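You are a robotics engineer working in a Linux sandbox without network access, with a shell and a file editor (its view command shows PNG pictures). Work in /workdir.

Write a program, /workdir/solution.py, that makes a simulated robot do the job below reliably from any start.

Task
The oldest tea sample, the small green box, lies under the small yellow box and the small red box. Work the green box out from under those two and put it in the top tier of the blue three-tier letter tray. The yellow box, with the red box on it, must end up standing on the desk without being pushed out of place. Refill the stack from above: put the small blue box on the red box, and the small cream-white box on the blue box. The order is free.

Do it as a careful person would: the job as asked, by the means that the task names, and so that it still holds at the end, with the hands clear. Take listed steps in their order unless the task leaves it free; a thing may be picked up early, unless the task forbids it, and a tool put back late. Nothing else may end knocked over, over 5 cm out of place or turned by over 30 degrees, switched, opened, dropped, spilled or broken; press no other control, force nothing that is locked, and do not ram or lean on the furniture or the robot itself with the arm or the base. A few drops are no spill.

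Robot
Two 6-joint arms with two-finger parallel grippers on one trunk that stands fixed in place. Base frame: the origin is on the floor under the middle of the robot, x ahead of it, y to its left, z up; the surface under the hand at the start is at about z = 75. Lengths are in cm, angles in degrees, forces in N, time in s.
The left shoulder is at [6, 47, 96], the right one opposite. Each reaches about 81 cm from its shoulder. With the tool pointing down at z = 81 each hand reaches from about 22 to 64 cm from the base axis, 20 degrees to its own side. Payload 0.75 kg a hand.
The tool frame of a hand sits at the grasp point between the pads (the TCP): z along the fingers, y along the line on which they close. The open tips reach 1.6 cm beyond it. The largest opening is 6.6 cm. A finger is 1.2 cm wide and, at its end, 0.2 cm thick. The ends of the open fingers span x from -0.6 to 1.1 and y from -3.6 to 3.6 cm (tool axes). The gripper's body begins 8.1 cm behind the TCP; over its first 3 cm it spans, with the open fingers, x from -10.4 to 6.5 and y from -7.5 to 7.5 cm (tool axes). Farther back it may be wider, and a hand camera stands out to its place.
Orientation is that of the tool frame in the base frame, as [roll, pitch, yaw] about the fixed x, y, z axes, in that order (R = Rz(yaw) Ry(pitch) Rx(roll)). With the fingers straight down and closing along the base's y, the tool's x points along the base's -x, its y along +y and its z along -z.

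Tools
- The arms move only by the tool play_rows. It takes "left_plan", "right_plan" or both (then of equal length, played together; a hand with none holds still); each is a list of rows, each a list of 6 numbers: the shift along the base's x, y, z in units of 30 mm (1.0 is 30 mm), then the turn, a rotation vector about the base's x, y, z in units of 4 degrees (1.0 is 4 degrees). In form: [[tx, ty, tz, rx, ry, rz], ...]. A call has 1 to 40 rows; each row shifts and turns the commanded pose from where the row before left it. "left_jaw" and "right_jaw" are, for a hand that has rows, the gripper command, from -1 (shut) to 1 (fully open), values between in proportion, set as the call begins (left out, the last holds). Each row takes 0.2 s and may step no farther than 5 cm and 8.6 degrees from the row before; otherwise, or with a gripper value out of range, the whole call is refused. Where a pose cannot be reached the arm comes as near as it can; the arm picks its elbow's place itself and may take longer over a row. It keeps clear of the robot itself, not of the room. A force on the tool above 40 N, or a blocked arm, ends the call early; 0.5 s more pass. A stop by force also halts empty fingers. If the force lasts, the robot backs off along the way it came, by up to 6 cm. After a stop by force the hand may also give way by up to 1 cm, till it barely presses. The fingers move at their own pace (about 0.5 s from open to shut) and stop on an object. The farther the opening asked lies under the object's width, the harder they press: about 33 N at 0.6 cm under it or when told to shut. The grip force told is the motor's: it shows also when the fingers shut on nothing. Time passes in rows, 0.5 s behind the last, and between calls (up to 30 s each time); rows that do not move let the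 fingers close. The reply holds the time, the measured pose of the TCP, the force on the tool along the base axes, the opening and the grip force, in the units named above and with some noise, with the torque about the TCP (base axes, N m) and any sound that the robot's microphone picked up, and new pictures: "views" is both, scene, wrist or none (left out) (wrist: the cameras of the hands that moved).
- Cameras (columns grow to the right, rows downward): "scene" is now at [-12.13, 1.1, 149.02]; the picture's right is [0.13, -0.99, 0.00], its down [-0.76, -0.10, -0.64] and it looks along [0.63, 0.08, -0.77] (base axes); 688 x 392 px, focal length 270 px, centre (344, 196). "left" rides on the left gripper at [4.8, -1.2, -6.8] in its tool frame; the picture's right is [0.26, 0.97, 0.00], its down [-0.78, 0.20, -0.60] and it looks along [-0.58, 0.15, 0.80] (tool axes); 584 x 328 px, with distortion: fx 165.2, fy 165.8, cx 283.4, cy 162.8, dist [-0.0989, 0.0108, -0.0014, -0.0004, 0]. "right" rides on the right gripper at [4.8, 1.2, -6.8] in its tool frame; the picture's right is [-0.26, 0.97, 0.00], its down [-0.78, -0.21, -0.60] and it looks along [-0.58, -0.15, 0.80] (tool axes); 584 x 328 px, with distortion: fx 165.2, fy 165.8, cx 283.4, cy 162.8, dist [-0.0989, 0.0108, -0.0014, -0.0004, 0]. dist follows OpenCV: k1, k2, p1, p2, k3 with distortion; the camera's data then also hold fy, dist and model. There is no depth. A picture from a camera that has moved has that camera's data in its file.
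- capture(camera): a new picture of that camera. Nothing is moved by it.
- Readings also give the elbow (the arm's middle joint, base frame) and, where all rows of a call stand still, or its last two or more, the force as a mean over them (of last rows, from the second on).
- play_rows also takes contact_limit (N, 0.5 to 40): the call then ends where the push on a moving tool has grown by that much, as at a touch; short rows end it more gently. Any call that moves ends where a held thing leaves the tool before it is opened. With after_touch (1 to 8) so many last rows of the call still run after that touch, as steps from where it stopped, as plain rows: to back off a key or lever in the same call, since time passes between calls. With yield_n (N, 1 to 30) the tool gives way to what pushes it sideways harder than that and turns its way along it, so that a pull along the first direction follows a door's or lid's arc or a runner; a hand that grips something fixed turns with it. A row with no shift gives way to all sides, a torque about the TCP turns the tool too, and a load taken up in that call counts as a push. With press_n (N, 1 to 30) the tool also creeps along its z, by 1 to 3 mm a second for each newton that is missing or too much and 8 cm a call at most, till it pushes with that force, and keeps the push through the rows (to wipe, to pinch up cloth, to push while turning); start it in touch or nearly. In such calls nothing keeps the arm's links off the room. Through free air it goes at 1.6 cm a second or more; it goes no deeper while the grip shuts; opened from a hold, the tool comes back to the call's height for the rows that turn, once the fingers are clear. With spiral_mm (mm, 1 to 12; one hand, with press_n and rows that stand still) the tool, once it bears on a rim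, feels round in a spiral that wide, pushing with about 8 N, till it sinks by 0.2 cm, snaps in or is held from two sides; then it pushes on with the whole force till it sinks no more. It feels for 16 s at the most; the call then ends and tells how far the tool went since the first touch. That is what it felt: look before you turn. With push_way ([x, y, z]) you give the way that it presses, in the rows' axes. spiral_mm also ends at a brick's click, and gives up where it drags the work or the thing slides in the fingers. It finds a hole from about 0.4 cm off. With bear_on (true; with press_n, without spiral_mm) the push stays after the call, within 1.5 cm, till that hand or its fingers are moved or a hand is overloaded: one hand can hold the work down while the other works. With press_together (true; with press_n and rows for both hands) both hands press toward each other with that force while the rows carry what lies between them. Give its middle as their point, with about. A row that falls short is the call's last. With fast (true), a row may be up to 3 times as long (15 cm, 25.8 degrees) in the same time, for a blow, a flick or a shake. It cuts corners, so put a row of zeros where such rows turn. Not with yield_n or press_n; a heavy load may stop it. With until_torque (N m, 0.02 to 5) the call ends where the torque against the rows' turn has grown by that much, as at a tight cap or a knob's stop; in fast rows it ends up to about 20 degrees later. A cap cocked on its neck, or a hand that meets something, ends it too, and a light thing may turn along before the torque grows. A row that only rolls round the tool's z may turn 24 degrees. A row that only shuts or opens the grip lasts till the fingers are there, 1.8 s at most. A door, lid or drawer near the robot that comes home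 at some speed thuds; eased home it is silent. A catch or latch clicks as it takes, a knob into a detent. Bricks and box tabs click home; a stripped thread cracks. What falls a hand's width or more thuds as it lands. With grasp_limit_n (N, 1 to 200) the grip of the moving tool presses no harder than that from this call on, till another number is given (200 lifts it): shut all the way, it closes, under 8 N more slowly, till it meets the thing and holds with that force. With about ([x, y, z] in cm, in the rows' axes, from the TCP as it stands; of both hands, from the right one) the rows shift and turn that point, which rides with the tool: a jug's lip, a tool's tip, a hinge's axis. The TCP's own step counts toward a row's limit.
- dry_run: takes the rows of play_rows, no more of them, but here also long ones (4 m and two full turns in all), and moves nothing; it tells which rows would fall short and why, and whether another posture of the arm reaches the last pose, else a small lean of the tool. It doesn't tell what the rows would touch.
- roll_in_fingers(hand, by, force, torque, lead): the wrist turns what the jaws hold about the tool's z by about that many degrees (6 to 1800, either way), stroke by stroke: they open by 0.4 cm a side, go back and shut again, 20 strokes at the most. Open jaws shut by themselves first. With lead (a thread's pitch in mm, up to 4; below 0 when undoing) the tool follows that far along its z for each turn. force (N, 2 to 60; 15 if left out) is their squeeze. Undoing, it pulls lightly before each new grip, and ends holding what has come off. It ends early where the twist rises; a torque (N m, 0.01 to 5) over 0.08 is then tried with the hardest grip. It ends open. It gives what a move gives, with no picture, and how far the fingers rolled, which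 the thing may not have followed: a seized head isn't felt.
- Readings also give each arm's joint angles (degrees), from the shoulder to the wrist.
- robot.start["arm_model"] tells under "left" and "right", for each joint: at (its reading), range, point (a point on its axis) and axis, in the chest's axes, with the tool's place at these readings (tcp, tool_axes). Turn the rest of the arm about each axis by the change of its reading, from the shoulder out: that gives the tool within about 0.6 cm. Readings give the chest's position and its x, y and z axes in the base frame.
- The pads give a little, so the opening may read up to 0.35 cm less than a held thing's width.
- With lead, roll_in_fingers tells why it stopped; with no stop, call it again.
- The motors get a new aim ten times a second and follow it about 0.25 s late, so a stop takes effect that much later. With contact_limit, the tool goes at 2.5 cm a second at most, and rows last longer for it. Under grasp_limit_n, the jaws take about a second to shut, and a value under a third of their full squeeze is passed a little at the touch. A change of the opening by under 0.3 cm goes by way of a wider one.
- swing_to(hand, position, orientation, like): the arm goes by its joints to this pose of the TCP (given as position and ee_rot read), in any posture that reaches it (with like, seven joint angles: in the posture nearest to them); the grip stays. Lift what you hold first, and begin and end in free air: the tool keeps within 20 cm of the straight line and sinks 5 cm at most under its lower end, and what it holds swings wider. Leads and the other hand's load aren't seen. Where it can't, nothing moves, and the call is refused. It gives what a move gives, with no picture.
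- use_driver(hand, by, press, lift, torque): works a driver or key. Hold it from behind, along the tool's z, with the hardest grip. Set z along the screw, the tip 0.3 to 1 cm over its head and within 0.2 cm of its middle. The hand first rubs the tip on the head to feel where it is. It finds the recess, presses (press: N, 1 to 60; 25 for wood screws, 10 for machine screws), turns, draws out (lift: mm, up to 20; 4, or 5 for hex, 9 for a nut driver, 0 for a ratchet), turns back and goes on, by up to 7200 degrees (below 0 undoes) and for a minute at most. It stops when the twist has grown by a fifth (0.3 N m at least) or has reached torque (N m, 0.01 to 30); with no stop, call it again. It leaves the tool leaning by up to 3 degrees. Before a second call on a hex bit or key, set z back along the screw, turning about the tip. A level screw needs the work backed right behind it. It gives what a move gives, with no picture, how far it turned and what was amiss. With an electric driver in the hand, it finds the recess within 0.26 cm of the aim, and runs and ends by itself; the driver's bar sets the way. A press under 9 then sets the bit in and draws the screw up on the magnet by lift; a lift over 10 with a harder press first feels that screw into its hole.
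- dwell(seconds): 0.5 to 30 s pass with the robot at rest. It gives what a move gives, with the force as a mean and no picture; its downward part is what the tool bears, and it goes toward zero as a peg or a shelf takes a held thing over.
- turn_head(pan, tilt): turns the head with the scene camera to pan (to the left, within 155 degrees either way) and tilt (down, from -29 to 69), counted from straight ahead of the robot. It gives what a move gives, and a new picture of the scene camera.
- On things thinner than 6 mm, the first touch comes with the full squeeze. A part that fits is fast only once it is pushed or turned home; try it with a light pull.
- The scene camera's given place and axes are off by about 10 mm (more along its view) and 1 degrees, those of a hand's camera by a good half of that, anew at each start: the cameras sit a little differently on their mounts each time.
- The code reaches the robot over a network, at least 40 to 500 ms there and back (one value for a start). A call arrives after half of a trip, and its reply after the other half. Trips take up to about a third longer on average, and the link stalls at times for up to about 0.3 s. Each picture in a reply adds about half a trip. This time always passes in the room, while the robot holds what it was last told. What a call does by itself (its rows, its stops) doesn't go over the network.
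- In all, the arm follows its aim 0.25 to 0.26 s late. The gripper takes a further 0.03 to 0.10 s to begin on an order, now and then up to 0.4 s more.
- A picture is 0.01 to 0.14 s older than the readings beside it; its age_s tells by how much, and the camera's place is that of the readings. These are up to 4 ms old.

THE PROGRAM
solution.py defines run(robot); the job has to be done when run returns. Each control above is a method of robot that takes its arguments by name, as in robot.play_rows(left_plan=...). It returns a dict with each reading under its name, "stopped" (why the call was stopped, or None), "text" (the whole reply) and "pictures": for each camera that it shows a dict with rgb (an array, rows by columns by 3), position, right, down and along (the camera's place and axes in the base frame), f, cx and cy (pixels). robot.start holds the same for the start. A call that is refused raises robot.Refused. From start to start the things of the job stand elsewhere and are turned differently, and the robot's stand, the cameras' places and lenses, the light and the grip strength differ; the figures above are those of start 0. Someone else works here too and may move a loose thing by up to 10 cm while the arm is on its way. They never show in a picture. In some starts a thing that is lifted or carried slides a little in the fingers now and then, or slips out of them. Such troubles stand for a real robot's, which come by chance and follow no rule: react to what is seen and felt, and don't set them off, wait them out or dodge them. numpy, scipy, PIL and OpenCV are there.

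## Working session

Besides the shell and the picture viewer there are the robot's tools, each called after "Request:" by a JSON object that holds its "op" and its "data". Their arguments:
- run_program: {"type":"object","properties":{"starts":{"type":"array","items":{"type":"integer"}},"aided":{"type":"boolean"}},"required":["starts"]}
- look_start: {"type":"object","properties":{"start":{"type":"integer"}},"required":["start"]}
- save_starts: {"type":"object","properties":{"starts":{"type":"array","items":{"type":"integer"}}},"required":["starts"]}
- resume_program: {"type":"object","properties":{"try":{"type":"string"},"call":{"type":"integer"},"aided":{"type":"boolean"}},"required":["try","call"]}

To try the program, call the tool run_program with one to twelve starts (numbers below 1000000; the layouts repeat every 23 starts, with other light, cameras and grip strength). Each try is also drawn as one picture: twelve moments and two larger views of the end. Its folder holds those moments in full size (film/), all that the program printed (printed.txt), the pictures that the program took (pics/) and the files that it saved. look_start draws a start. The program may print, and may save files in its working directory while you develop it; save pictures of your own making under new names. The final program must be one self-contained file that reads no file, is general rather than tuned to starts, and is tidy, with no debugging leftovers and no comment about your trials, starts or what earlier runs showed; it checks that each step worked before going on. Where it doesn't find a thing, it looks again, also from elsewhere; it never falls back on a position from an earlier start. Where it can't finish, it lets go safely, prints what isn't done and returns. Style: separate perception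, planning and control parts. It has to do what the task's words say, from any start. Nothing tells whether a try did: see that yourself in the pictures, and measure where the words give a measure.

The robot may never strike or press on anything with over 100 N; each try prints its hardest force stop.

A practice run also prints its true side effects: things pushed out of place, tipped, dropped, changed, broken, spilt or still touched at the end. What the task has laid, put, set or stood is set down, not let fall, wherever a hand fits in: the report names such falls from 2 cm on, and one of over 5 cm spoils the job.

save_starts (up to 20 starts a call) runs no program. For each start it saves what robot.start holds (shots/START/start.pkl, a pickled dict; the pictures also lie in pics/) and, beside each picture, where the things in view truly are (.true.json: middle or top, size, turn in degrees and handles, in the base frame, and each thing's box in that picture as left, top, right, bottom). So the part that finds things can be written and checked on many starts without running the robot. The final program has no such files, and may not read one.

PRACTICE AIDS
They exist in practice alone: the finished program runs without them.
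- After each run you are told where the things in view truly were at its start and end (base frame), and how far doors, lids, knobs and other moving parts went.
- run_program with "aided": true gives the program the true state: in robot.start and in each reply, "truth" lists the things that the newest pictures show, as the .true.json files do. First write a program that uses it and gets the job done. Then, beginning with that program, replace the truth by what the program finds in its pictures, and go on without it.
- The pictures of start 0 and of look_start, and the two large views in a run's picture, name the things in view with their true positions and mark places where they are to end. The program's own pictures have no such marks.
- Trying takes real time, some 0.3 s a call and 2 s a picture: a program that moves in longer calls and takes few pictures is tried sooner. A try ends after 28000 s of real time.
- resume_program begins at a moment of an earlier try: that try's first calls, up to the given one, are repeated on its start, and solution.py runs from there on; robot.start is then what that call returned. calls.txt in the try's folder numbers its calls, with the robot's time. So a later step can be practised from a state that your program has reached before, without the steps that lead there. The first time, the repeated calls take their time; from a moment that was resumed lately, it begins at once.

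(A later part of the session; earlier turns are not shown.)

```bash
cd /workdir && cat src/e_task.py
```

```text
# ======================================================================================
# The job
# ======================================================================================

# What each box is to stand on in the end, in the order of work; None is the stack's place on the desk.
BASES = {"green": "tray", "yellow": None, "red": "yellow", "blue": "red", "white": "blue"}
# How far a box of the stack may stand off its place, and be turned.
TOLERANCES = {"yellow": (1.1, 12), "red": (0.8, 12), "blue": (1.5, 30), "white": (1.5, 30)}
PARKED = {"left": tool((32, 31, 107), 0, 0), "right": tool((30, -33, 107), 0, 0)}
LOOKOUTS = [("right", tool((34, -9, 101), 0, -5)), ("right", tool((36, -16, 99), 50, 15)),
            ("right", tool((25, 3, 99), 0, 45)), ("right", tool((50, -7, 108), 25, 45)),
            ("left", tool((34, 8, 103), -40, 15))]
HOLD = Grasp(0, -10, -0.5, 1.7, 0)      # of the yellow box, from above, astride the red one
PULL = Grasp(0, 50, 2.5, 1.7, 4)        # of the green box, from the front
EASE = np.array([3.8, 0, 2.0])          # how far the upper boxes are eased off the green one
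# The green box's way out from under them, first along the desk and then up: shift and yaw.
WAY_OUT = [level((0, 0, 0.35), 0), level((0, 3, 0.35), 4), level((0, 7.8, 0.35), 14)]
WAY_UP = [level((-0.3, 8.3, 4.8), 17), level((-8.5, 10, 10), 22)]
LEAST_BITE = 1.3        # with less, the yellow box is not held safely for long
MOST_STEPS, MOST_TROUBLES = 60, 14


class Job:
    def __init__(self, robot):
        self.robot = robot
        self.arms = self.holder, self.puller = [Arm(robot, side) for side in HANDS]
        self.holder.partner, self.puller.partner = self.puller, self.holder
        self.world = World()
        for pile in (("green", "yellow", "red"), ("blue",), ("white",)):
            self.world.add_pile(pile, frame((0, 0, DESK + BOX[2])), (1.0, 5.0))
        self.world.add(letter_tray(frame((0, 0, DESK))))
        self.world.lost = set(self.world.things)
        self.home = None        # the pose of the stack's lowest box
        self.home_error = None  # how the left hand lay off its readings when it first took the yellow box
        self.done = set()       # boxes that were seen to stand where they belong
        self.checked = False    # whether all was looked over since the last box was set down
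        self.failed_grasps = {colour: [] for colour in BASES}

    # ---- looking

    def look(self, arm, *sought):
        """Updates the hand, its load and the world from the hand's camera; returns what was seen."""
        arm.snap()
        if arm.load:
            arm.view.mask_hand(arm.mount, arm.opening)
            arm.load = refit_load(arm.view, arm.mount, arm.load)
        arm.view.mask_hand(arm.mount, arm.opening, arm.load)
        seen, motion, doubt = self.world.observe(arm.view, arm.camera(), arm.partner.parts(), sought)
        arm.correct(motion, doubt)
        return set(seen)

    def overlook(self, *sought):
        """Updates the world from the head's camera; returns what was seen."""
        view = View(self.robot.turn_head(pan=0, tilt=52)["pictures"]["scene"])
        camera = Guess(view.stated, spread(1.0, 1.0), view.stated[:3, 3])
        return set(self.world.observe(view, camera, self.holder.parts() + self.puller.parts(), sought)[0])

    def sight(self, arm, colour):
        """Looks at a box that must be where it is believed to be."""
        if colour not in self.look(arm):
            self.world.lost.update(self.world.group_of(colour))
            raise Trouble(f"the {colour} box is not seen where it was")

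    def looks_at(self, arm, colours, pose, nearest=-6):
        """Looks at these things from one vantage about the pose after another, yielding what is seen."""
        def merit(hand):
            return min(arm.view.extent(hand @ arm.mount, self.world[colour], [PLATE] + self.world.placed(colour))
                       for colour in colours) ** 0.5

        arm.view.mask_hand(arm.mount, arm.opening, arm.load)
        for vantage in plan_vantages(arm, pose, nearest, arm.points(), self.obstacles(arm),
                                     lambda hand: min(merit(hand), 7)):
            self.travel(arm, vantage)
            yield self.look(arm)

    def calibrate(self, arm):
        """Finds the camera's true place on the hand; against another background if need be."""
        mount = calibrate(arm.view, arm.mount, arm.opening)
        if mount is None:
            arm.move(stepped(arm.pose, [1, 2 * np.sign(arm.pose[1, 3]), 0, 0, 0, 15]), tries=1)
            arm.snap()
            raise Trouble(f"the {arm.side} camera does not show its fingertips clearly")
        arm.mount, arm.calibrated = mount, True

    def search(self, colours):
        """Looks for these things with the head's camera, and then closer with the hands'."""
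        world, unsure, sought = self.world, set(colours), self.world.lost.intersection(colours)
        for arm in self.arms:
            if not arm.load:
                self.park(arm)
        far_off = {colour for colour in unsure - sought if world.under(colour) == "tray"} | {"tray"}
        unseen = unsure - self.overlook(*sought)
        for side, lookout in LOOKOUTS:
            arm = self.arms[HANDS.index(side)]
            if arm.load or not unseen | (unsure - far_off):
                continue
            if not arm.partner.load:
                self.park(arm.partner)
            if clearance([lookout], HAND_POINTS, self.obstacles(arm))[0] > 2:
                self.travel(arm, lookout)
                seen = self.look(arm, *(sought & unsure))
                unseen, unsure = unseen - seen, unsure - seen
        if unseen:
            world.lost |= unseen
            for colour in sorted(unseen) if self.home is not None else ():
                world.add(world.remove(colour))
            raise Trouble("not found: " + ", ".join(sorted(unseen)))
        world.regroup()
        if self.home is None:
            self.home = level(world["green"].place, wrap(heading(world["green"].pose), 180))
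            world.fixed.append(CLUTTER.moved(frame(self.home[:3, 3])))
        self.done = {colour for colour in BASES.keys() & world.things.keys()
                     if self.stands_right(colour, 2 if colour in self.done else 1)}

    def stands_right(self, colour, leniency=1):
        """Whether the box, as last seen, stands where it belongs."""
        base = BASES[colour]
        if self.world.under(colour) != base or base == "tray":
            return self.world.under(colour) == base
        distance, angle = TOLERANCES[colour]
        off = inverse(self.world[base].pose if base else self.home) @ self.world[colour].pose
        return np.linalg.norm(off[:2, 3]) < distance * leniency and abs(wrap(heading(off), 180)) < angle

    def check(self):
        self.search(self.world.things)
        self.checked = True

    # ---- moving

    def obstacles(self, arm):
        return [DESKTOP] + self.world.obstacles() + arm.partner.parts()

    def travel(self, arm, goal):
        """Takes the hand to about that pose, round or over what is in the way."""
        for _ in range(3):
            stopped = arm.play(arm.route(arm.pose, goal, arm.points(), self.obstacles(arm), 3.0))
            if arm.twisted:
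                break
            if arm.miss(goal)[0] < (2 if stopped else 4):
                return
        raise Trouble(f"the {arm.side} arm did not get through")

    def untwist(self, arm):
        """Lifts the hand well clear of everything, and brings the arm back into its usual posture."""
        arm.move(frame((*np.minimum(arm.pose[:2, 3], (32, np.inf)), 114), arm.pose[:3, :3]), tries=1)
        arm.swing(shifted(PARKED[arm.side], 5 * UP))

    def park(self, arm):
        if arm.miss(PARKED[arm.side])[0] > 4:
            self.travel(arm, PARKED[arm.side])

    def withdraw(self, arm):
        """Opens the hand and lifts it from around whatever stands between its fingers."""
        if arm.opening < OPEN - 0.2:
            arm.set_jaw(OPEN)
        for _ in range(3):
            arm.move(offset(arm.pose, 0.3, 0, 3.5), pace=1.0, tries=1)

    def line_up(self, arm, colour, grasp, entry):
        """Comes in towards a grasp, looking as it goes, and ends in line with the box."""
        world = self.world
        arm.move(grasp.pose(world[colour], entry + 5.5), within=0.6)
        self.look(arm)
        for before, distance in itertools.pairwise(entry + np.array([5.5, 2.3, 0, 0, 0])):
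            aside, turned = arm.miss(grasp.pose(world[colour], before))
            if aside > 5 or turned > 25:
                raise Trouble(f"the {colour} box stands otherwise than it seemed to")
            if aside > 1:
                arm.move(grasp.pose(world[colour], before), tries=1)
            arm.move(grasp.pose(world[colour], distance), within=0.12 if distance == entry else 0.6)
            self.sight(arm, world.group_of(colour)[-1])
            off = inverse(grasp.pose(world[colour], distance)) @ arm.pose
            if distance == entry and abs(off[1, 3]) < 0.12 and np.linalg.norm(rotvec(off[:3, :3])) < 2:
                return
        if arm.miss(grasp.pose(world[colour], entry))[0] > 1:
            raise Trouble(f"the {arm.side} hand does not come in line with the {colour} box")

    def take(self, arm, colour, grasp):
        """Lines up with the box, slides the fingers down both its sides, and shuts them.

        Returns the pose in which the box was last seen to stand."""
        world = self.world
        pile = [colour] + world.above(colour)
        entry = grasp.entry((2 * len(pile) - 1) * BOX[2])
        self.line_up(arm, colour, grasp, entry)
        box = world[colour]
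        if arm.feel_to(grasp.pose(box)):
            arm.set_jaw(0)
        if not arm.gripping:
            arm.set_jaw(OPEN)
            arm.move(grasp.pose(box, entry + 3), pace=1.0, tries=2)
            world[world.group_of(colour)[0]].doubt = (1.0, 8.0)
            raise Trouble(f"the fingers did not get round the {colour} box")
        # The fingers have centred and squared the box; its depth and pitch are as they were.
        grip = inverse(arm.pose) @ box.pose @ level((0, 0, 0), grasp.flip)
        pitch = rotvec(grip[:3, :3] @ grasp.grip()[:3, :3].T)[1]
        grip = frame(grip[:3, 3] * (1, 0, 1), rot([0, pitch, 0]) @ grasp.grip()[:3, :3])
        into_hand = grip @ inverse(box.pose @ level((0, 0, 0), grasp.flip))
        arm.load = [world.remove(member).moved(into_hand) for member in pile]
        arm.load[0] = arm.held.at(grip)
        self.done.difference_update(pile)
        return box.pose

    def release(self, arm, pose, doubt):
        """Counts the hand's load as standing on its own again, at about that pose."""
        self.world.add_pile([box.colour for box in arm.load], pose, doubt)
        arm.load, self.checked = [], False

    def lower(self, arm, rest):
        """Lowers the held box till it is borne at that pose, and lets go of it."""
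        above, target = arm.pose, arm.holding_at(rest)
        if not (arm.feel_to(shifted(target, UP), within=0.2) and arm.touch_down(target)):
            # Till a picture tells better, the box counts as having slid by as much as the hand fell short.
            slide = arm.pose[2, :3] * (target[2, 3] - arm.pose[2, 3])
            arm.load = [box.moved(frame(slide)) for box in arm.load]
            arm.move(above, pace=1.0, tries=2)
            raise Trouble(f"the {arm.held.colour} box did not touch down where it should")
        pitch = np.degrees(np.arcsin(-rest[2, 0]))
        self.release(arm, rest @ inverse(tipped(pitch)), (0.5 + abs(pitch) / 40, 3.0 + abs(pitch) / 5))
        arm.set_jaw(OPEN)

    def inspect(self, arm, colour):
        """Makes sure that a box which was just set down, and any on it, stands where it belongs."""
        world = self.world
        pile = [colour] + world.above(colour)
        wanted = {*pile, BASES[colour]} - {None, "tray"}
        for seen in self.looks_at(arm, wanted, arm.pose):
            if wanted <= seen:
                world.fit_singly(arm.view, arm.camera(), pile, arm.partner.parts())
                world.regroup()
                self.done.update(filter(self.stands_right, pile))
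                if self.done.issuperset(pile):
                    return
        world.lost.update(world.group_of(colour))
        raise Trouble(f"the {colour} box is not seen where it was set down")

    def lose_load(self, arm):
        """Notes that the hand's load has fallen, most likely straight down."""
        pose, colours = arm.pose @ arm.held.pose, [box.colour for box in arm.load]
        self.release(arm, level((*pose[:2, 3], DESK + BOX[2]), heading(pose)), (1.5, 10.0))
        self.world.lost.update(colours)
        other = arm.partner
        if other.load and (other.pose @ other.held.pose)[2, 3] < DESK + BOX[2] + 1:
            self.lose_load(other)

    # ---- the steps

    def face_front(self, colour):
        """A box looks the same from both ends: takes the end towards the robot as its back."""
        box = self.world[colour]
        self.world.things[colour] = box.at(level(box.place, wrap(heading(box.pose), 180)))
        return self.world[colour]

    def stand_by(self):
        """Brings the right hand in front of the stack, and has it take its bearings there."""
        pose = PULL.pose(self.face_front("green"), 8) @ frame((0, 0, -6))
        if self.puller.miss(pose)[0] > 3:
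            self.travel(self.puller, pose)
            self.look(self.puller)

    def ease(self):
        """Takes the yellow box, with the red one on it, and holds it just clear of what it stood on."""
        world, holder, puller = self.world, self.holder, self.puller
        yellow, green = self.face_front("yellow"), self.face_front("green")
        on_green = world.under("yellow") == "green"
        if on_green:
            hands = green.pose @ np.array(WAY_OUT + WAY_UP) @ inverse(PULL.grip())
            lane = np.vstack([apply(hand, HAND_POINTS) for hand in hands])
            for colour in ("blue", "white"):
                if world[colour].distance(lane).min() < 1.2:
                    return self.shove(colour, None, lane)
            self.stand_by()
        else:
            self.park(puller)
        self.travel(holder, HOLD.pose(yellow, HOLD.entry(3 * BOX[2]) + 5.5))
        stood = self.take(holder, "yellow", HOLD)
        if self.home_error is None:
            self.home, self.home_error = level((*stood[:2, 3], DESK + BOX[2]), heading(stood)), holder.error
        holder.move(shifted(holder.pose, EASE * UP), pace=0.5, within=0.25, tries=2)

    def pull(self):
        """Slides the green box out sideways from under the held ones, and lifts it."""
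        holder, puller = self.holder, self.puller
        aloft = self.home @ frame(2 * BOX[2] * UP + EASE)
        for _ in range(3):
            holder.move(holder.holding_at(aloft), pace=0.7, within=0.2)
            self.look(holder)
            if holder.bite < LEAST_BITE:
                raise Trouble("the yellow box has slid in the fingers")
            if holder.miss(holder.holding_at(aloft))[0] < 0.6:
                break
        self.stand_by()
        self.take(puller, "green", PULL)
        stood = puller.pose @ puller.held.pose
        out = (inverse(self.home) @ stood)[1, 3]
        origin = stood if out < 1.5 else self.home
        last = stood
        for station in [station for station in WAY_OUT if station[1, 3] > out - 1.5] + WAY_UP:
            puller.move(puller.holding_at(origin @ station), pace=0.7, within=0.3)
            if puller.miss(puller.holding_at(origin @ station))[0] > 1.2:
                puller.move(puller.holding_at(last), pace=0.7)
                self.release(puller, last, (1.0, 5.0))
                raise Trouble("the green box does not come free")
            if station[2, 3] < 1:
                last = origin @ station @ frame(-station[2, 3] * UP)

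    def put_back(self):
        """Sets the yellow box, with the red one on it, back on the green one, to be taken anew."""
        holder, rest = self.holder, shifted(self.face_front("green").pose, 2 * BOX[2] * UP)
        self.look(holder)
        hover = holder.holding_at(shifted(rest, 2 * UP))
        holder.move(shifted(holder.pose, max(hover[2, 3] - holder.pose[2, 3], 0) * UP), pace=0.7, tries=1)
        holder.move(hover, pace=0.7, tries=2)
        self.lower(holder, rest)
        self.withdraw(holder)
        self.world.regroup()
        self.done.add("red")

    def restore(self):
        """Sets the yellow box, with the red one on it, down where the stack stood."""
        holder = self.holder
        self.look(holder)
        holder.error = self.home_error
        hover = holder.holding_at(shifted(self.home, 3 * UP))
        if holder.miss(hover)[0] > 6:
            self.travel(holder, hover)
        holder.move(hover, pace=0.7, tries=2)
        self.lower(holder, self.home)
        self.withdraw(holder)
        self.inspect(holder, "yellow")

    def shove(self, colour, goal, lane=()):
        """Slides a box over the desk with the fingertips on its top."""
        world = self.world
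        plan = plan_shove(self.arms, world, colour, goal, lane)
        if plan is None:
            world.lost.add(colour)
            raise Trouble(f"there is no way to get at the {colour} box")
        arm, hand, shift = plan
        hand = inverse(world[colour].pose) @ hand
        self.park(arm.partner)
        self.travel(arm, shifted(world[colour].pose @ hand, 7 * UP))
        arm.set_jaw(SHOVING_GAP)
        for height in (7, 3):
            arm.move(shifted(world[colour].pose @ hand, height * UP))
            self.sight(arm, colour)
        arm.move(shifted(world[colour].pose @ hand, 1.3 * UP), pace=0.5, tries=1)
        start = arm.pose
        arm.slide(shift, 3)
        went = difference(start, arm.pose)[:3] * (1, 1, 0)
        world.things[colour] = tea_box(colour, shifted(world[colour].pose, went), (1.5, 10.0))
        arm.move(shifted(arm.pose, 7 * UP), tries=1)
        arm.set_jaw(OPEN)
        self.sight(arm, colour)

    def goal_of(self, colour):
        return in_tray() if BASES[colour] == "tray" else on_box(BASES[colour])

    def aside(self, colour):
        return on_desk(self.world, colour, [tea_box("yellow", self.home)])

    def transfer(self, colour, goal):
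        """Takes a box to the goal. One that is awkward to take is first moved to a better place."""
        world, failed = self.world, self.failed_grasps[colour]
        cost, arm, grasp = plan_grasp(self.arms, world, colour, goal, failed)
        if cost > 5:
            aside = self.aside(colour)
            detour = plan_grasp(self.arms, world, colour, aside, failed)
            if detour[0] < cost - 3:
                (cost, arm, grasp), goal = detour, aside
        if arm is None:
            return self.shove(colour, goal)
        self.park(arm.partner)
        failed.append(grasp.pose(world[colour]))
        self.travel(arm, grasp.pose(world[colour], grasp.entry() + 5.5))
        self.take(arm, colour, grasp)
        failed.pop()
        arm.move(shifted(arm.pose, 4 * UP), pace=1.0, tries=1)
        self.put(arm, goal)

    def put(self, arm, goal):
        """Carries the held box to the goal, lines it up there by sight, and sets it down."""
        world, colour = self.world, arm.held.colour

        def plan():
            cost, index = plan_set_down(arm, arm.held.pose, goal, world, colour)
            if cost > TOO_DEAR + 5:
                raise Trouble(f"the {arm.side} hand can't set the {colour} box down there")
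            return goal.origin(world) @ goal.poses[index], arm.holding_at(goal.origin(world) @ goal.hovers[index])

        if not arm.partner.load:
            self.park(arm.partner)
        for nearest in {"tray": (13, 5), None: ()}.get(goal.base, (-6,)):
            if not any(goal.base in seen for seen in self.looks_at(arm, [goal.base], plan()[1], nearest)):
                world.lost.update(world.group_of(goal.base))
                raise Trouble(f"the place for the {colour} box is not seen where it was")
        if goal.base is None:
            self.travel(arm, plan()[1])
        for _ in range(3):
            arm.move(plan()[1], within=0.4, tries=2)
            self.look(arm)
            rest, hover = plan()
            if np.less(arm.miss(hover), (1.5, 6)).all():
                break
        self.lower(arm, rest)
        arm.move(hover, pace=1.0, tries=2)
        if goal.base == BASES[colour]:
            self.inspect(arm, colour)

    def deliver(self, arm):
        """Puts the held box in its own place; failing that, on the desk, to be taken anew."""
        colour = arm.held.colour
        try:
            if BASES[colour] in self.world.lost or BASES[colour] not in self.done | {"tray"}:
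                raise Trouble(f"the place for the {colour} box is not ready")
            self.put(arm, self.goal_of(colour))
        except Slipped:
            raise
        except Trouble:
            if not arm.load:
                raise
            self.put(arm, self.aside(colour))

    # ---- the order of work

    def next_step(self):
        """What is to be done next, going by what is known now; None when all is done."""
        world, holder, puller = self.world, self.holder, self.puller
        for arm in self.arms:
            if not arm.calibrated:
                return partial(self.calibrate, arm)
            if not arm.load and arm.opening < OPEN - 0.2:
                return partial(self.withdraw, arm)
            if arm.twisted:
                return partial(self.untwist, arm)
        if holder.load and holder.held.colour == "yellow":
            if "green" in world.lost:
                return partial(self.search, ["green"])
            if puller.load or clearance([self.home], BOX_POINTS, [world["green"]])[0] > 0.5:
                return self.restore
            squarely = np.linalg.norm(world["green"].place - self.home[:3, 3]) < 1.5
            return self.put_back if holder.bite < LEAST_BITE and squarely else self.pull
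        for arm in self.arms:
            if arm.load:
                return partial(self.deliver, arm)
        if world.lost:
            return partial(self.search, world.things if self.home is None else world.lost)
        for colour in BASES:
            if colour not in self.done:
                pile = [colour] + world.above(colour)
                if "yellow" in pile and set(world.above("yellow")) <= {"red"} & self.done:
                    return self.ease
                if len(pile) > 1:
                    return partial(self.transfer, pile[-1], self.aside(pile[-1]))
                return partial(self.transfer, colour, self.goal_of(colour))
        return None if self.checked else self.check

    def attempt(self, step):
        """Takes one step; returns whether it went well."""
        try:
            step()
            return True
        except Trouble as trouble:
            print(trouble)
            if isinstance(trouble, Slipped):
                self.lose_load(trouble.arm)
            return False

    def let_go(self, arm):
        """Sets the hand's load down on whatever is below it, and opens the hand."""
        if arm.load:
            pose = arm.pose @ arm.held.pose
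            place = self.home if arm.held.colour == "yellow" else pose
            below = level((*place[:2, 3], DESK + BOX[2]), heading(pose))
            arm.move(arm.holding_at(shifted(below, (pose[2, 3] - below[2, 3]) * UP)), pace=0.7)
            arm.feel_to(arm.holding_at(below))
            self.release(arm, arm.pose @ arm.held.pose, (1.0, 5.0))
            self.withdraw(arm)

    def work(self):
        troubles = 0
        for _ in range(MOST_STEPS):
            if troubles >= MOST_TROUBLES or (step := self.next_step()) is None:
                break
            troubles += not self.attempt(step)
        for action, arm in itertools.product((self.let_go, self.park), self.arms):
            self.attempt(partial(action, arm))
        for colour, base in BASES.items():
            if colour not in self.done - self.world.lost:
                print(f"Not done: the {colour} box does not stand on the {base or 'desk'}.")


def run(robot):
    Job(robot).work()
```

```bash
cd /workdir && sed -n 1,330p src/b_perception.py
```

```text
# ======================================================================================
# Perception
# ======================================================================================

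# Corners of a fingertip's outline as the hand's camera sees it: x, y beyond half the opening, z.
TIP_OUTLINE = np.array([[1.54, 1.29, -1.5], [0.9, 0.0, 1.6], [-0.12, 0.0, 1.6], [-1.1, 0.21, -1.5]])
# The part of the desk that is searched for things: from, to.
SEARCHED = np.array([[19.0, -30.0], [75.0, 35.0]])


def sample(image, pixels):
    """The image's values at the pixels (an array of at least two dimensions plus u, v)."""
    shape = pixels.shape[:-1] + image.shape[2:]
    if not pixels.size:
        return np.zeros(shape)
    flat = pixels.reshape(len(pixels), -1, 2).astype(np.float32)
    return cv2.remap(image, flat[..., 0], flat[..., 1], cv2.INTER_LINEAR).reshape(shape)


def colour_maps(image):
    """For each colour of the job, how well each pixel fits it (0 to 1)."""
    hue, sat, value = cv2.split(cv2.cvtColor(image / 255, cv2.COLOR_RGB2HSV))

    def band(low, high, soft):
        return ramp(np.abs(wrap(hue - (low + high) / 2)) - (high - low) / 2, soft, -soft)

    wooden = (hue > 30) & (hue < 50) & (sat > 0.35) & (sat < 0.7) & (value > 0.3)
    wood = np.median(sat[wooden]) if wooden.any() else 0.55
    lit = ramp(value, 0.06, 0.12)
    maps = {"red": band(-38, 16, 4) * ramp(sat, 0.14, 0.28) * lit,
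            "green": band(60, 165, 5) * ramp(sat, 0.15, 0.28) * lit,
            "yellow": band(35, 60, 3) * ramp(sat, wood + 0.08, wood + 0.2) * lit,
            "blue": band(185, 220, 3) * ramp(sat, 0.12, 0.28) * lit,
            "tray": band(220, 250, 3) * ramp(sat, 0.22, 0.38) * lit,
            "white": ramp(sat, 0.8 * wood, 0.55 * wood) * ramp(value, 0.25, 0.42),
            "dark": ramp(value * (1 + 2 * sat * band(15, 65, 5)), 0.6, 0.42)
            * ramp(value * sat, 0.16, 0.1)}
    maps["grey"] = ramp(sat, 0.7 * wood, 0.45 * wood) * ramp(value, 0.15, 0.3)
    maps["shade"] = ramp(value, 0.36, 0.24)
    maps["glare"] = ramp(value, 0.75, 0.85) * ramp(sat, 0.3, 0.2)
    return {name: fit.astype(np.float32) for name, fit in maps.items()}


class Fingertips:
    """The outline of a hand's two fingertips, in the tool frame."""
    colour = "dark"

    def __init__(self, opening, pose=np.eye(4)):
        self.opening, self.pose = opening, pose

    def at(self, pose):
        return Fingertips(self.opening, pose)

    def hides(self, eye, points):
        return np.zeros(len(points), bool)

    def edges(self, eye):
        found = []
        for side, (start, end) in itertools.product((-1, 1), itertools.pairwise(TIP_OUTLINE)):
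            start, end, middle = ((point + (0, self.opening / 2, 0)) * (1, side, 1)
                                  for point in (start, end, np.array([0.3, 0.5, 0.0])))
            along = (end - start) / np.linalg.norm(end - start)
            outward = np.cross(along, start - eye)
            outward *= np.sign(outward @ (start - middle)) / np.linalg.norm(outward)
            found += [(point, along, outward) for point in np.linspace(start, end, 12)[1:-1]]
        return tuple(np.array(found).transpose(1, 0, 2))


class PlateFront(Thing):
    """The front edges of the robot's own plate: a landmark that every camera can see."""

    def edges(self, eye):
        points, along, outward = super().edges(eye)
        front = (points[:, 0] > self.place[0]) & (np.abs(along[:, 1]) > 0.9)
        return points[front], along[front], outward[front]


class View:
    """One picture, with its lens and what is derived from its pixels."""

    def __init__(self, picture):
        self.image = cv2.GaussianBlur(picture["rgb"].astype(np.float32), (0, 0), 0.6)
        self.size = np.array(self.image.shape[1::-1])
        self.focal = np.array([picture["f"], picture.get("fy", picture["f"])])
        self.centre = np.array([picture["cx"], picture["cy"]])
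        self.dist = np.array(picture.get("dist", np.zeros(5)), float)
        axes = np.array([picture["right"], picture["down"], picture["along"]]).T
        self.stated = frame(picture["position"], Rotation.from_matrix(axes).as_matrix())
        self.pure = colour_maps(self.image)
        # Labels, glare and deep shade take a box's colour away, so grey counts by half.
        self.colours = {name: fit if name in ("white", "dark") else np.maximum(fit, self.pure["grey"] / 2)
                        for name, fit in self.pure.items()}
        self.gradient = [cv2.Sobel(self.image, cv2.CV_32F, *order) / 8 for order in ((1, 0), (0, 1))]
        self.free_depth = np.full(self.image.shape[:2], 1e3, np.float32)

    def pixels(self, local):
        """Projects points given in the camera's own frame."""
        depth = np.maximum(local[..., 2], 0.05)
        x, y = (np.clip(local[..., axis] / depth, -4, 4) for axis in (0, 1))
        k1, k2, p1, p2, k3 = self.dist
        r2 = x * x + y * y
        gain = 1 + r2 * (k1 + r2 * (k2 + r2 * k3))
        bent = np.stack([x * gain + 2 * p1 * x * y + p2 * (r2 + 2 * x * x),
                         y * gain + 2 * p2 * x * y + p1 * (r2 + 2 * y * y)], -1)
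        return bent * self.focal + self.centre

    def project(self, camera, points):
        return self.pixels(apply(inverse(camera), points))

    def mask(self, mount, corners):
        """Notes where, and from what depth on, a convex body on the hand blocks the view."""
        local = apply(inverse(mount), corners)
        depth = np.full_like(self.free_depth, 1e3)
        hull = cv2.convexHull(np.round(self.pixels(local)).astype(np.int32))
        cv2.fillConvexPoly(depth, hull, float(local[:, 2].mean()))
        self.free_depth = np.minimum(self.free_depth, cv2.erode(depth, np.ones((7, 7))))

    def mask_hand(self, mount, opening, boxes=()):
        """Notes anew where the fingers, and the boxes in them, block the view."""
        self.free_depth[:] = 1e3
        for side, sections in itertools.product((-1, 1), itertools.pairwise(FINGER)):
            self.mask(mount, np.array([(x, side * (opening / 2 + y), z) for z, *span in sections
                                       for x in span[:2] for y in span[2:]]))
        for box in boxes:
            self.mask(mount, box.corners())

    def shows(self, camera, points, blockers):
        """Which of the points lie in the picture with nothing known in front of them."""
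        local = apply(inverse(camera), points)
        pixels = self.pixels(local)
        shown = (local[:, 2] > 1) & (pixels > 3).all(1) & (pixels < self.size - 4).all(1)
        shown &= sample(self.free_depth, pixels[:, None])[:, 0] > local[:, 2]
        for thing in blockers:
            shown &= ~thing.hides(camera[:3, 3], points)
        return shown

    def extent(self, camera, thing, blockers):
        """How many pixels across the part of the thing would be that such a picture shows."""
        middle, half = thing.parts[0]
        points = apply(thing.pose, middle + shell(half, half.min() / 1.5))
        pixels = self.project(camera, points[self.shows(camera, points, blockers + [thing])])
        return np.sqrt(cv2.contourArea(cv2.convexHull(pixels.astype(np.float32)))) if len(pixels) > 2 else 0.0


@dataclass
class Guess:
    """A pose as expected: how far it may be off (shift, turn), and the point it would turn about."""
    pose: np.ndarray
    sigma: np.ndarray
    pivot: np.ndarray
    slack: float = 1.0      # how many times wider the sigmas are than is truly expected

    def motion(self, step):
        return twist(step * self.sigma, self.pivot)


def spread(shift, turn):
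    return np.repeat([shift, turn], 3).astype(float)


def planar(shift, turn):
    return np.array([shift, shift, 0, 0, 0, turn], float)


@dataclass
class Match:
    """Edges of a group of things, paired with edges in a picture."""
    points: np.ndarray      # on the things, as they were expected to lie
    pixels: np.ndarray
    normals: np.ndarray
    weights: np.ndarray
    group: Guess
    state: np.ndarray       # errors of the camera and of the group, in units of their sigmas
    support: float = 0.0    # share of the outline in view that the picture bears out
    seen: float = 0.0       # length of outline borne out, in sample points
    traced: float = 0.0     # share of all edges in view, inner ones too, that lie on edges of the picture
    missing: tuple = ()     # colours of the things that should show but don't
    doubt: np.ndarray = None

    @property
    def surprise(self):
        return np.linalg.norm(self.state * np.repeat([1, self.group.slack], 6))

    @property
    def good(self):
        """The more a match differs from what was expected, the more outline must bear it out."""
        return self.support > 0.55 and self.seen > 9 and self.surprise < 2.7 + self.support * self.seen / 10

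    @property
    def merit(self):
        return self.support ** 2 * self.seen / (1 + (self.surprise / 8) ** 2)

    @property
    def motion(self):
        """What takes the group from where it was believed to where it is seen."""
        return self.group.motion(self.state[6:]) @ self.group.pose


class Tracker:
    """Fits the edges of a rigid group of things to one picture."""

    def __init__(self, view, camera, things, group, blockers=()):
        self.view, self.camera, self.things, self.group = view, camera, things, group
        self.blockers = list(blockers)
        self.random = np.random.default_rng(0)

    def edges(self, state, in_view=True):
        """The camera relative to the unmoved group, and the edge points that it would see."""
        camera = self.camera.motion(state[:6]) @ self.camera.pose
        back = inverse(self.group.motion(state[6:]))
        camera, blockers = back @ camera, [thing.moved(back) for thing in self.blockers]
        found = [thing.edges(camera[:3, 3]) for thing in self.things]
        colours = np.repeat([thing.colour for thing in self.things], [len(own[0]) for own in found])
        points, along, outward = (np.concatenate(column) for column in zip(*found))
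        if in_view:
            keep = self.view.shows(camera, points, self.things + blockers)
        else:
            keep = ~np.any([t.hides(camera[:3, 3], points) for t in self.things + blockers], axis=0)
            local = apply(inverse(camera), points)
            keep &= (local[:, 2] > 1) & (abs(self.view.pixels(local) - self.view.size / 2)
                                         < self.view.size / 2 + 30).all(1)
        for thing in self.things:
            keep &= (colours == thing.colour) | ~thing.hides(camera[:3, 3], points - 0.2 * outward)
        return camera, points[keep], along[keep], outward[keep], colours[keep]

    def project_many(self, states, points):
        eye, group = states[:, :6] * self.camera.sigma, states[:, 6:] * self.group.sigma
        moved = (points - self.group.pivot) @ rot(group[:, 3:]).transpose(0, 2, 1)
        moved += (self.group.pivot + group[:, :3] - eye[:, :3] - self.camera.pivot)[:, None]
        return self.view.pixels(apply(inverse(self.camera.pose),
                                      moved @ rot(eye[:, 3:]) + self.camera.pivot))

    def search(self, widths=(1.3, 1.0, 0.7, 0.5, 0.35, 0.25), count=700):
        """Cross-entropy search for the state whose outline best encloses the things' colours."""
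        mean, cover, best = np.zeros(12), np.eye(12) * 1.5, 0.0
        for width in widths:
            camera, points, _, outward, colours = self.edges(mean, in_view=False)
            outline = np.flatnonzero(outward.any(1))
            if len(outline) < 6:
                return mean, 0.0
            outline = outline[::1 + len(outline) // 70]
            points, outward, colours = points[outline], outward[outline], colours[outline]
            depths = apply(inverse(camera), points)[:, 2]
            reach = max(1.3, width * self.view.focal[0] / np.median(depths))
            offsets = outward * (reach * depths / self.view.focal[0])[:, None]
            known = (self.view.free_depth > depths.min()).astype(np.float32)
            states = self.random.multivariate_normal(mean, cover, count, method="cholesky")
            scores = -0.004 * (states ** 2).sum(1)
            for colour in sorted(set(colours)):
                own = colours == colour
                blurred = cv2.GaussianBlur(self.view.colours[colour], (0, 0), reach / 2)
                inner, outer = (sample(np.dstack([blurred, known]),
                                       self.project_many(states, points[own] + sign * offsets[own]))
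                                for sign in (-1, 1))
                contrast = (inner[..., 0] - outer[..., 0]) * inner[..., 1] * outer[..., 1]
                scores += contrast.sum(1) / len(points)
            elite = np.argsort(-scores)[:count // 16]
            mean, best = states[elite].mean(0), scores[elite[0]]
            cover = 1.3 * np.cov(states[elite].T) + 0.08 * cover
        return mean, best

    def pair(self, state, reach):
        """Pairs each edge point with the likeliest edge across it in the picture."""
        camera, points, along, outward, colours = self.edges(state)
        if len(points) < 8:
            return None
        view = self.view
        pixels = view.project(camera, points)
        tangents = view.project(camera, points + 0.02 * along) - pixels
        lengths = np.linalg.norm(tangents, axis=1)
        tangents /= lengths[:, None] + 1e-9
        normals = tangents[:, ::-1] * (1, -1)
        flip = ((view.project(camera, points + 0.02 * outward) - pixels) * normals).sum(1) < 0
        normals[flip] *= -1
        offsets = np.arange(-8, 8.01, 0.25)
        line = pixels[:, None] + offsets[:, None] * normals[:, None]
        across = sum(sample(view.gradient[axis], line + side * tangents[:, None]) * normals[:, None, [axis]]
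                     for axis in (0, 1) for side in (-1, 0, 1))
        strength = np.linalg.norm(across, axis=-1) / 3
        peaks = (strength >= np.roll(strength, 1, 1)) & (strength >= np.roll(strength, -1, 1))
        outline = outward.any(1)
        inner, outer = np.zeros((2,) + strength.shape)
        for colour in set(colours):
            own = colours == colour
            inner[own], outer[own] = (sample(view.colours[colour], line[own] + side * normals[own, None])
                                      for side in (-2, 2))
        fits = np.where(outline[:, None], (0.15 + 0.85 * inner) * (1 - 0.6 * outer), 0.4)
        merit = peaks * fits * strength / (strength + 12)
        chosen = np.arange(len(points)), (merit * np.exp(-0.5 * (offsets / reach) ** 2)).argmax(1)
        density = np.minimum(1, lengths / 0.02 / 3)
        match = Match(points, line[chosen], normals, merit[chosen] * density, self.group, state)

        def beside(name, side):
            return sample(view.pure[name], (pixels + 2.5 * side * normals)[:, None])[:, 0] > 0.5

        slack = np.maximum(1.3, 0.12 * view.focal[0] / apply(inverse(camera), points)[:, 2])
        sharp = (np.abs(offsets[chosen[1]]) <= slack) & (strength[chosen] > 5 + 10 * ramp(outer[chosen], 0.5, 0.9))
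        good = sharp & (inner[chosen] > 0.3)
        lengths = density * np.linalg.norm(outward, axis=1)
        match.seen = lengths @ good
        match.traced = density @ sharp / density.sum()
        shaded = min(lengths @ (sharp & ~good & beside("shade", -1)), 0.6 * match.seen)
        dazzled = min(lengths @ (~good & beside("glare", -1) & beside("glare", 1)), 0.6 * match.seen)
        match.support = (match.seen + shaded) / max(lengths.sum() - dazzled, 1)
        for colour in sorted(set(colours)):
            own = lengths * (colours == colour)
            if own.sum() > 8 and max(own @ good, own @ beside(colour, -1)) < 0.2 * own.sum():
                match.missing += (colour,)
        return match

    def track(self, state=None):
        """The group's match in the picture, or None where too little of it is in view."""
        if state is None:
            state, _ = self.search()
        for reach in (4.0, 3.0, 2.2, 1.6, 1.3, 1.2):
            match = self.pair(state, reach)
            if match is None:
                return None
            state = adjust(self.view, self.camera, [match], state, reach / 2.5)[0]
        return self.pair(state, 1.2)


def adjust(view, camera, matches, state, tolerance=0.6):
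    """Robust least squares for the camera's error and that of each matched group.

    Returns these errors, in units of their sigmas, and their covariance."""
    def misses(match, state):
        relative = inverse(match.group.motion(state[6:])) @ camera.motion(state[:6]) @ camera.pose
```

```bash
cd /workdir && sed -n 331,570p src/b_perception.py
```

```text
        return ((view.project(relative, match.points) - match.pixels) * match.normals).sum(1)

    state = state.copy()
    for _ in range(4):
        normal, slope = np.eye(len(state)), state.copy()
        for index, match in enumerate(matches):
            own = np.r_[0:6, 6 + 6 * index:12 + 6 * index]
            miss = misses(match, state[own])
            jacobian = np.array([misses(match, state[own] + 1e-4 * step) - miss
                                 for step in np.eye(12)]).T / 1e-4
            weights = 2 * match.weights / (1 + (miss / (1.5 * tolerance)) ** 2)
            normal[np.ix_(own, own)] += jacobian.T @ (jacobian * weights[:, None])
            slope[own] += jacobian.T @ (weights * miss)
        state -= np.linalg.solve(normal, slope)
    return state, np.linalg.inv(normal)


def fuse(view, camera, matches):
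    """Settles all matches of a picture together, and takes out of the dict any that doesn't go with
    the rest. Returns the camera's error and its doubt."""
    state = np.zeros(6 + 6 * len(matches))
    for tolerance in (30, 5, 1.5, 0.6):
        state, cover = adjust(view, camera, matches.values(), state, tolerance)
    errors, sigmas = state[6:].reshape(-1, 6), np.sqrt(np.diag(cover)).reshape(-1, 6)
    strains = np.linalg.norm(errors, axis=1)
    if (strains > 3.5).any():
        del matches[list(matches)[strains.argmax()]]
        return fuse(view, camera, matches)
    for match, own, sigma in zip(matches.values(), errors, sigmas[1:]):
        match.state, match.doubt = np.r_[state[:6], own], sigma * match.group.sigma
    return camera.motion(state[:6]), sigmas[0] * camera.sigma


def best_match(matches, bias=1.2):
    """The best of the good matches; a later one has to be clearly better than the first."""
    matches = [match for match in matches if match and match.good]
    return max(matches, key=lambda match: match.merit * (bias if match is matches[0] else 1), default=None)


def calibrate(view, mount, opening):
    """The camera's true place on its hand, from where the fingertips show; None if they don't."""
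    camera = Guess(mount, spread(0.45, 0.55), mount[:3, 3])
    tracker = Tracker(view, camera, [Fingertips(opening)], Guess(np.eye(4), np.zeros(6), np.zeros(3)))
    best = max(filter(None, (tracker.track() for _ in range(4))), key=lambda match: match.seen, default=None)
    return camera.motion(best.state[:6]) @ mount if best and best.support > 0.8 else None


def likely_places(view, camera, things, support):
    """Where on the support the picture shows patches of the things' colours, of about their size."""
    height = support.levels[1]
    grid = np.stack(np.meshgrid(*(np.arange(*span, 0.5) for span in SEARCHED.T), [height]), -1)[:, :, 0]
    towards = camera[:3, 3] - np.r_[SEARCHED.mean(0), height]
    foot = np.r_[things[0].place[:2], things[0].levels[0]]
    score = 1.0
    for thing in things:
        eye = thing.place + towards
        points = thing.edges(eye)[0]
        points = points[~np.any([other.hides(eye, points) for other in things], axis=0)]
        local = apply(inverse(camera), grid + points.mean(0) - foot)
        fit = sample(view.pure[thing.colour], view.pixels(local)) * (local[..., 2] > 1)
        size = 2 * thing.parts[0][1][:2].min()
        score = score * np.maximum(cv2.GaussianBlur(fit, (0, 0), size / 2)
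                                   - 0.7 * cv2.GaussianBlur(fit, (0, 0), size * 1.5), 0)
    score *= support.distance(grid - 0.1 * UP) < 0
    peaks = (score == cv2.dilate(score, np.ones((7, 7)))) & (score > 0.04 ** len(things))
    return grid[peaks][np.argsort(-score[peaks])[:5]]


def locate(view, camera, things, supports, blockers):
    """Searches the tops of the supports for a group of things; returns the best match, or None."""
    first = things[0]
    foot = level((*first.place[:2], first.levels[0]), heading(first.pose))
    places = [place for support in supports for place in likely_places(view, camera.pose, things, support)]
    matches = []
    for place, yaw in itertools.product(places, range(0, first.period, 45)):
        guess = Guess(level(place, yaw) @ inverse(foot), planar(1 + first.parts[0][1][:2].min() / 4, 15), place)
        moved = [thing.moved(guess.pose) for thing in things]
        matches.append(Tracker(view, camera, moved, guess, blockers).track())
    return best_match(matches, bias=1)


def refit_load(view, mount, boxes):
    """The boxes in a hand, given in the tool frame, as the picture shows them: they may have slid
    down between the pads, or swung about them."""
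    camera = Guess(mount, spread(0.03, 0.15), mount[:3, 3])
    slides = [(drop, 0, np.zeros(12)) for drop in (0, 0.5, 1, 1.5, 2)]
    widest = 75 if len(boxes) == 1 else 15
    swings = [(drop, swing, state) for swing in sorted(range(-widest, widest + 1, 15), key=abs)
              for drop, state in ((0.6, np.zeros(12)), (0.6, None), (1.8, None))]
    best, best_merit = boxes, 0
    for drop, swing, state in slides + swings:
        slide = Guess(twist(np.r_[-drop * boxes[0].pose[:3, 2], 0, swing, 0], PINCH),
                      np.array([0.5, 0.1, 0.5, 1, 6, 1]), PINCH)
        match = Tracker(view, camera, [box.moved(slide.pose) for box in boxes], slide).track(state)
        if not (match and match.good):
            continue
        fitted = [box.moved(match.motion) for box in boxes]
        swung = np.linalg.norm(rotvec(match.motion[:3, :3]))
        merit = match.support * match.traced ** 2 * match.seen ** 0.25 / (1 + swung / 300)
        if merit > best_merit and fitted[0].distance(TIP * UP) < 1:
            best, best_merit = fitted, merit
            if swung < 5 and match.support > 0.87 and match.traced > 0.78:
                break
    return best


class World:
    """What is known of the things that stand on the desk, by colour."""

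    def __init__(self):
        self.fixed = [PLATE]    # what is in the way but isn't looked for
        self.things = {}
        self.groups = []        # colours of the things that stand together, from the bottom up
        self.lost = set()       # colours of the things that weren't seen where they are believed to be

    def __getitem__(self, colour):
        return self.things[colour]

    def add(self, thing, on=None):
        self.things[thing.colour] = thing
        if on:
            self.group_of(on).append(thing.colour)
        else:
            self.groups.append([thing.colour])

    def add_pile(self, colours, pose, doubt):
        """Adds boxes that stand squarely on one another, the lowest at that pose."""
        for tier, colour in enumerate(colours):
            self.add(tea_box(colour, shifted(pose, 2 * BOX[2] * tier * UP), doubt), colours[0] if tier else None)

    def remove(self, colour):
        self.group_of(colour).remove(colour)
        self.groups = [group for group in self.groups if group]
        return self.things.pop(colour)

    def having(self, thing):
        """The world as it would be with that thing moved there."""
        world = copy.deepcopy(self)
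        world.things[thing.colour] = thing
        return world

    def group_of(self, colour):
        return next(group for group in self.groups if colour in group)

    def above(self, colour):
        """The colours of the boxes that stand on that one, from the bottom up."""
        group = self.group_of(colour)
        return group[group.index(colour) + 1:]

    def under(self, colour):
        """The colour of the thing that bears a box's middle; None for the desk."""
        foot = self[colour].place - (BOX[2] + 0.2) * UP
        return next((thing.colour for thing in self.placed(colour) if thing.distance(foot) < 0), None)

    def regroup(self):
        """Groups the boxes anew by what they are seen to stand on."""
        found = sorted(self.placed(), key=lambda thing: thing.place[2])
        for thing in found:
            base = self.under(thing.colour)
            self.add(self.remove(thing.colour), None if base == "tray" else base)

    def placed(self, *colours):
        """The things whose place is known, but for those named."""
        return [thing for colour, thing in self.things.items() if colour not in self.lost.union(colours)]

    def obstacles(self, *colours):
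        """All that a hand must keep clear of, but for the things named."""
        return self.fixed + [thing for colour, thing in self.things.items() if colour not in colours]

    def tracks(self, view, camera, group, blockers, slack):
        """Fits of a group about where it is believed to be, if enough of it should be in view."""
        things = [self[colour] for colour in group]
        guess = Guess(np.eye(4), slack * planar(*things[0].doubt), things[0].place, slack)
        tracker = Tracker(view, camera, things, guess, blockers)
        if len(tracker.edges(np.zeros(12))[1]) >= 12:
            yield tracker.track()
            if slack > 1:
                yield tracker.track(np.zeros(12))

    def turned(self, view, camera, colour, blockers):
        """A clear fit of a box given a quarter turn, if any: from afar, its length passes for its width."""
        box = self[colour]
        guess = Guess(twist(np.r_[0, 0, 0, 90 * UP], box.place), planar(1.0, 6.0), box.place)
        match = Tracker(view, camera, [box.moved(guess.pose)], guess, blockers).track()
        return match if match and match.support > 0.8 and match.seen > 15 else None

    def seek(self, view, camera, group, blockers):
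        """The fit of a group anywhere on the desk or, failing that, on top of something else."""
        things = [self[colour] for colour in group]
        tops = [thing for thing in self.placed(*group) if not self.above(thing.colour) and "tray" not in group]
        return locate(view, camera, things, [DESKTOP], blockers) or locate(view, camera, things, tops, blockers)

    def fit_singly(self, view, camera, colours, hands):
        """Updates each of these boxes apart from its group, where enough of it shows."""
        for colour in colours:
            if match := best_match(self.tracks(view, camera, [colour], [PLATE, *self.placed(colour), *hands], 1.5)):
                self.things[colour] = self[colour].moved(match.motion)

    def observe(self, view, camera, hands=(), sought=()):
        """Updates the things from one picture. The sought ones may be anywhere.

        Returns the colours seen, the camera's error and the doubt that is left about it."""
        plate = Tracker(view, camera, [PlateFront("dark", PLATE.pose, PLATE.parts)],
                        Guess(np.eye(4), planar(0.2, 0.2), PLATE.place), [*self.placed(), *hands]).track()
        found = {(): plate} if plate and plate.good else {}
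        groups = {tuple(group): [PLATE, *self.placed(*group), *hands] for group in self.groups}
        for group, blockers in groups.items():
            if group[0] not in self.lost and (match := best_match(self.tracks(view, camera, group, blockers, 1))):
                found[group] = match
        # What is seen beyond doubt tells where the camera is, which helps with the rest.
        firm = {group: match for group, match in found.items() if match.support >= 0.8}
        weak = {group: match for group, match in found.items() if group not in firm}
        motion, doubt = fuse(view, camera, firm)
        known = Guess(motion @ camera.pose, np.maximum(doubt, camera.sigma / 3), camera.pivot)
        found = {group: match for group, match in firm.items() if not group}
        for group, blockers in groups.items():
            lost, wanted = group[0] in self.lost, set(group) & set(sought)
            if lost and not wanted:
                continue
            match = firm.get(group) or best_match([weak.get(group), *self.tracks(view, known, group, blockers, 2.5)])
            if len(group) == 1 and group != ("tray",) and (not match or match.support < 0.9):
                match = best_match([match, self.turned(view, known, group[0], blockers)], bias=1.3)
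            in_view = view.shows(known.pose, self[group[-1]].corners(), blockers).mean() > 0.7
            if wanted and (lost or in_view) and (not match or match.support < 0.75):
                match = best_match([match, self.seek(view, known, group, blockers)], bias=1.5)
            if match:
                found[group] = match
        motion, doubt = fuse(view, camera, found)
        for group, match in found.items():
            away = np.linalg.norm(match.group.pivot[:2] - camera.pose[:2, 3]) + camera.pose[2, 3] - DESK
            self.lost -= set(group)
            for colour in group:
                self.things[colour] = self[colour].moved(match.motion)
                self[colour].doubt = (max(*match.doubt[:2], 0.2 + 0.008 * away),
                                      max(match.doubt[5], 1 + 0.03 * away))
        seen = {colour: match for group, match in found.items() for colour in group if colour not in match.missing}
        return seen, motion, doubt
```

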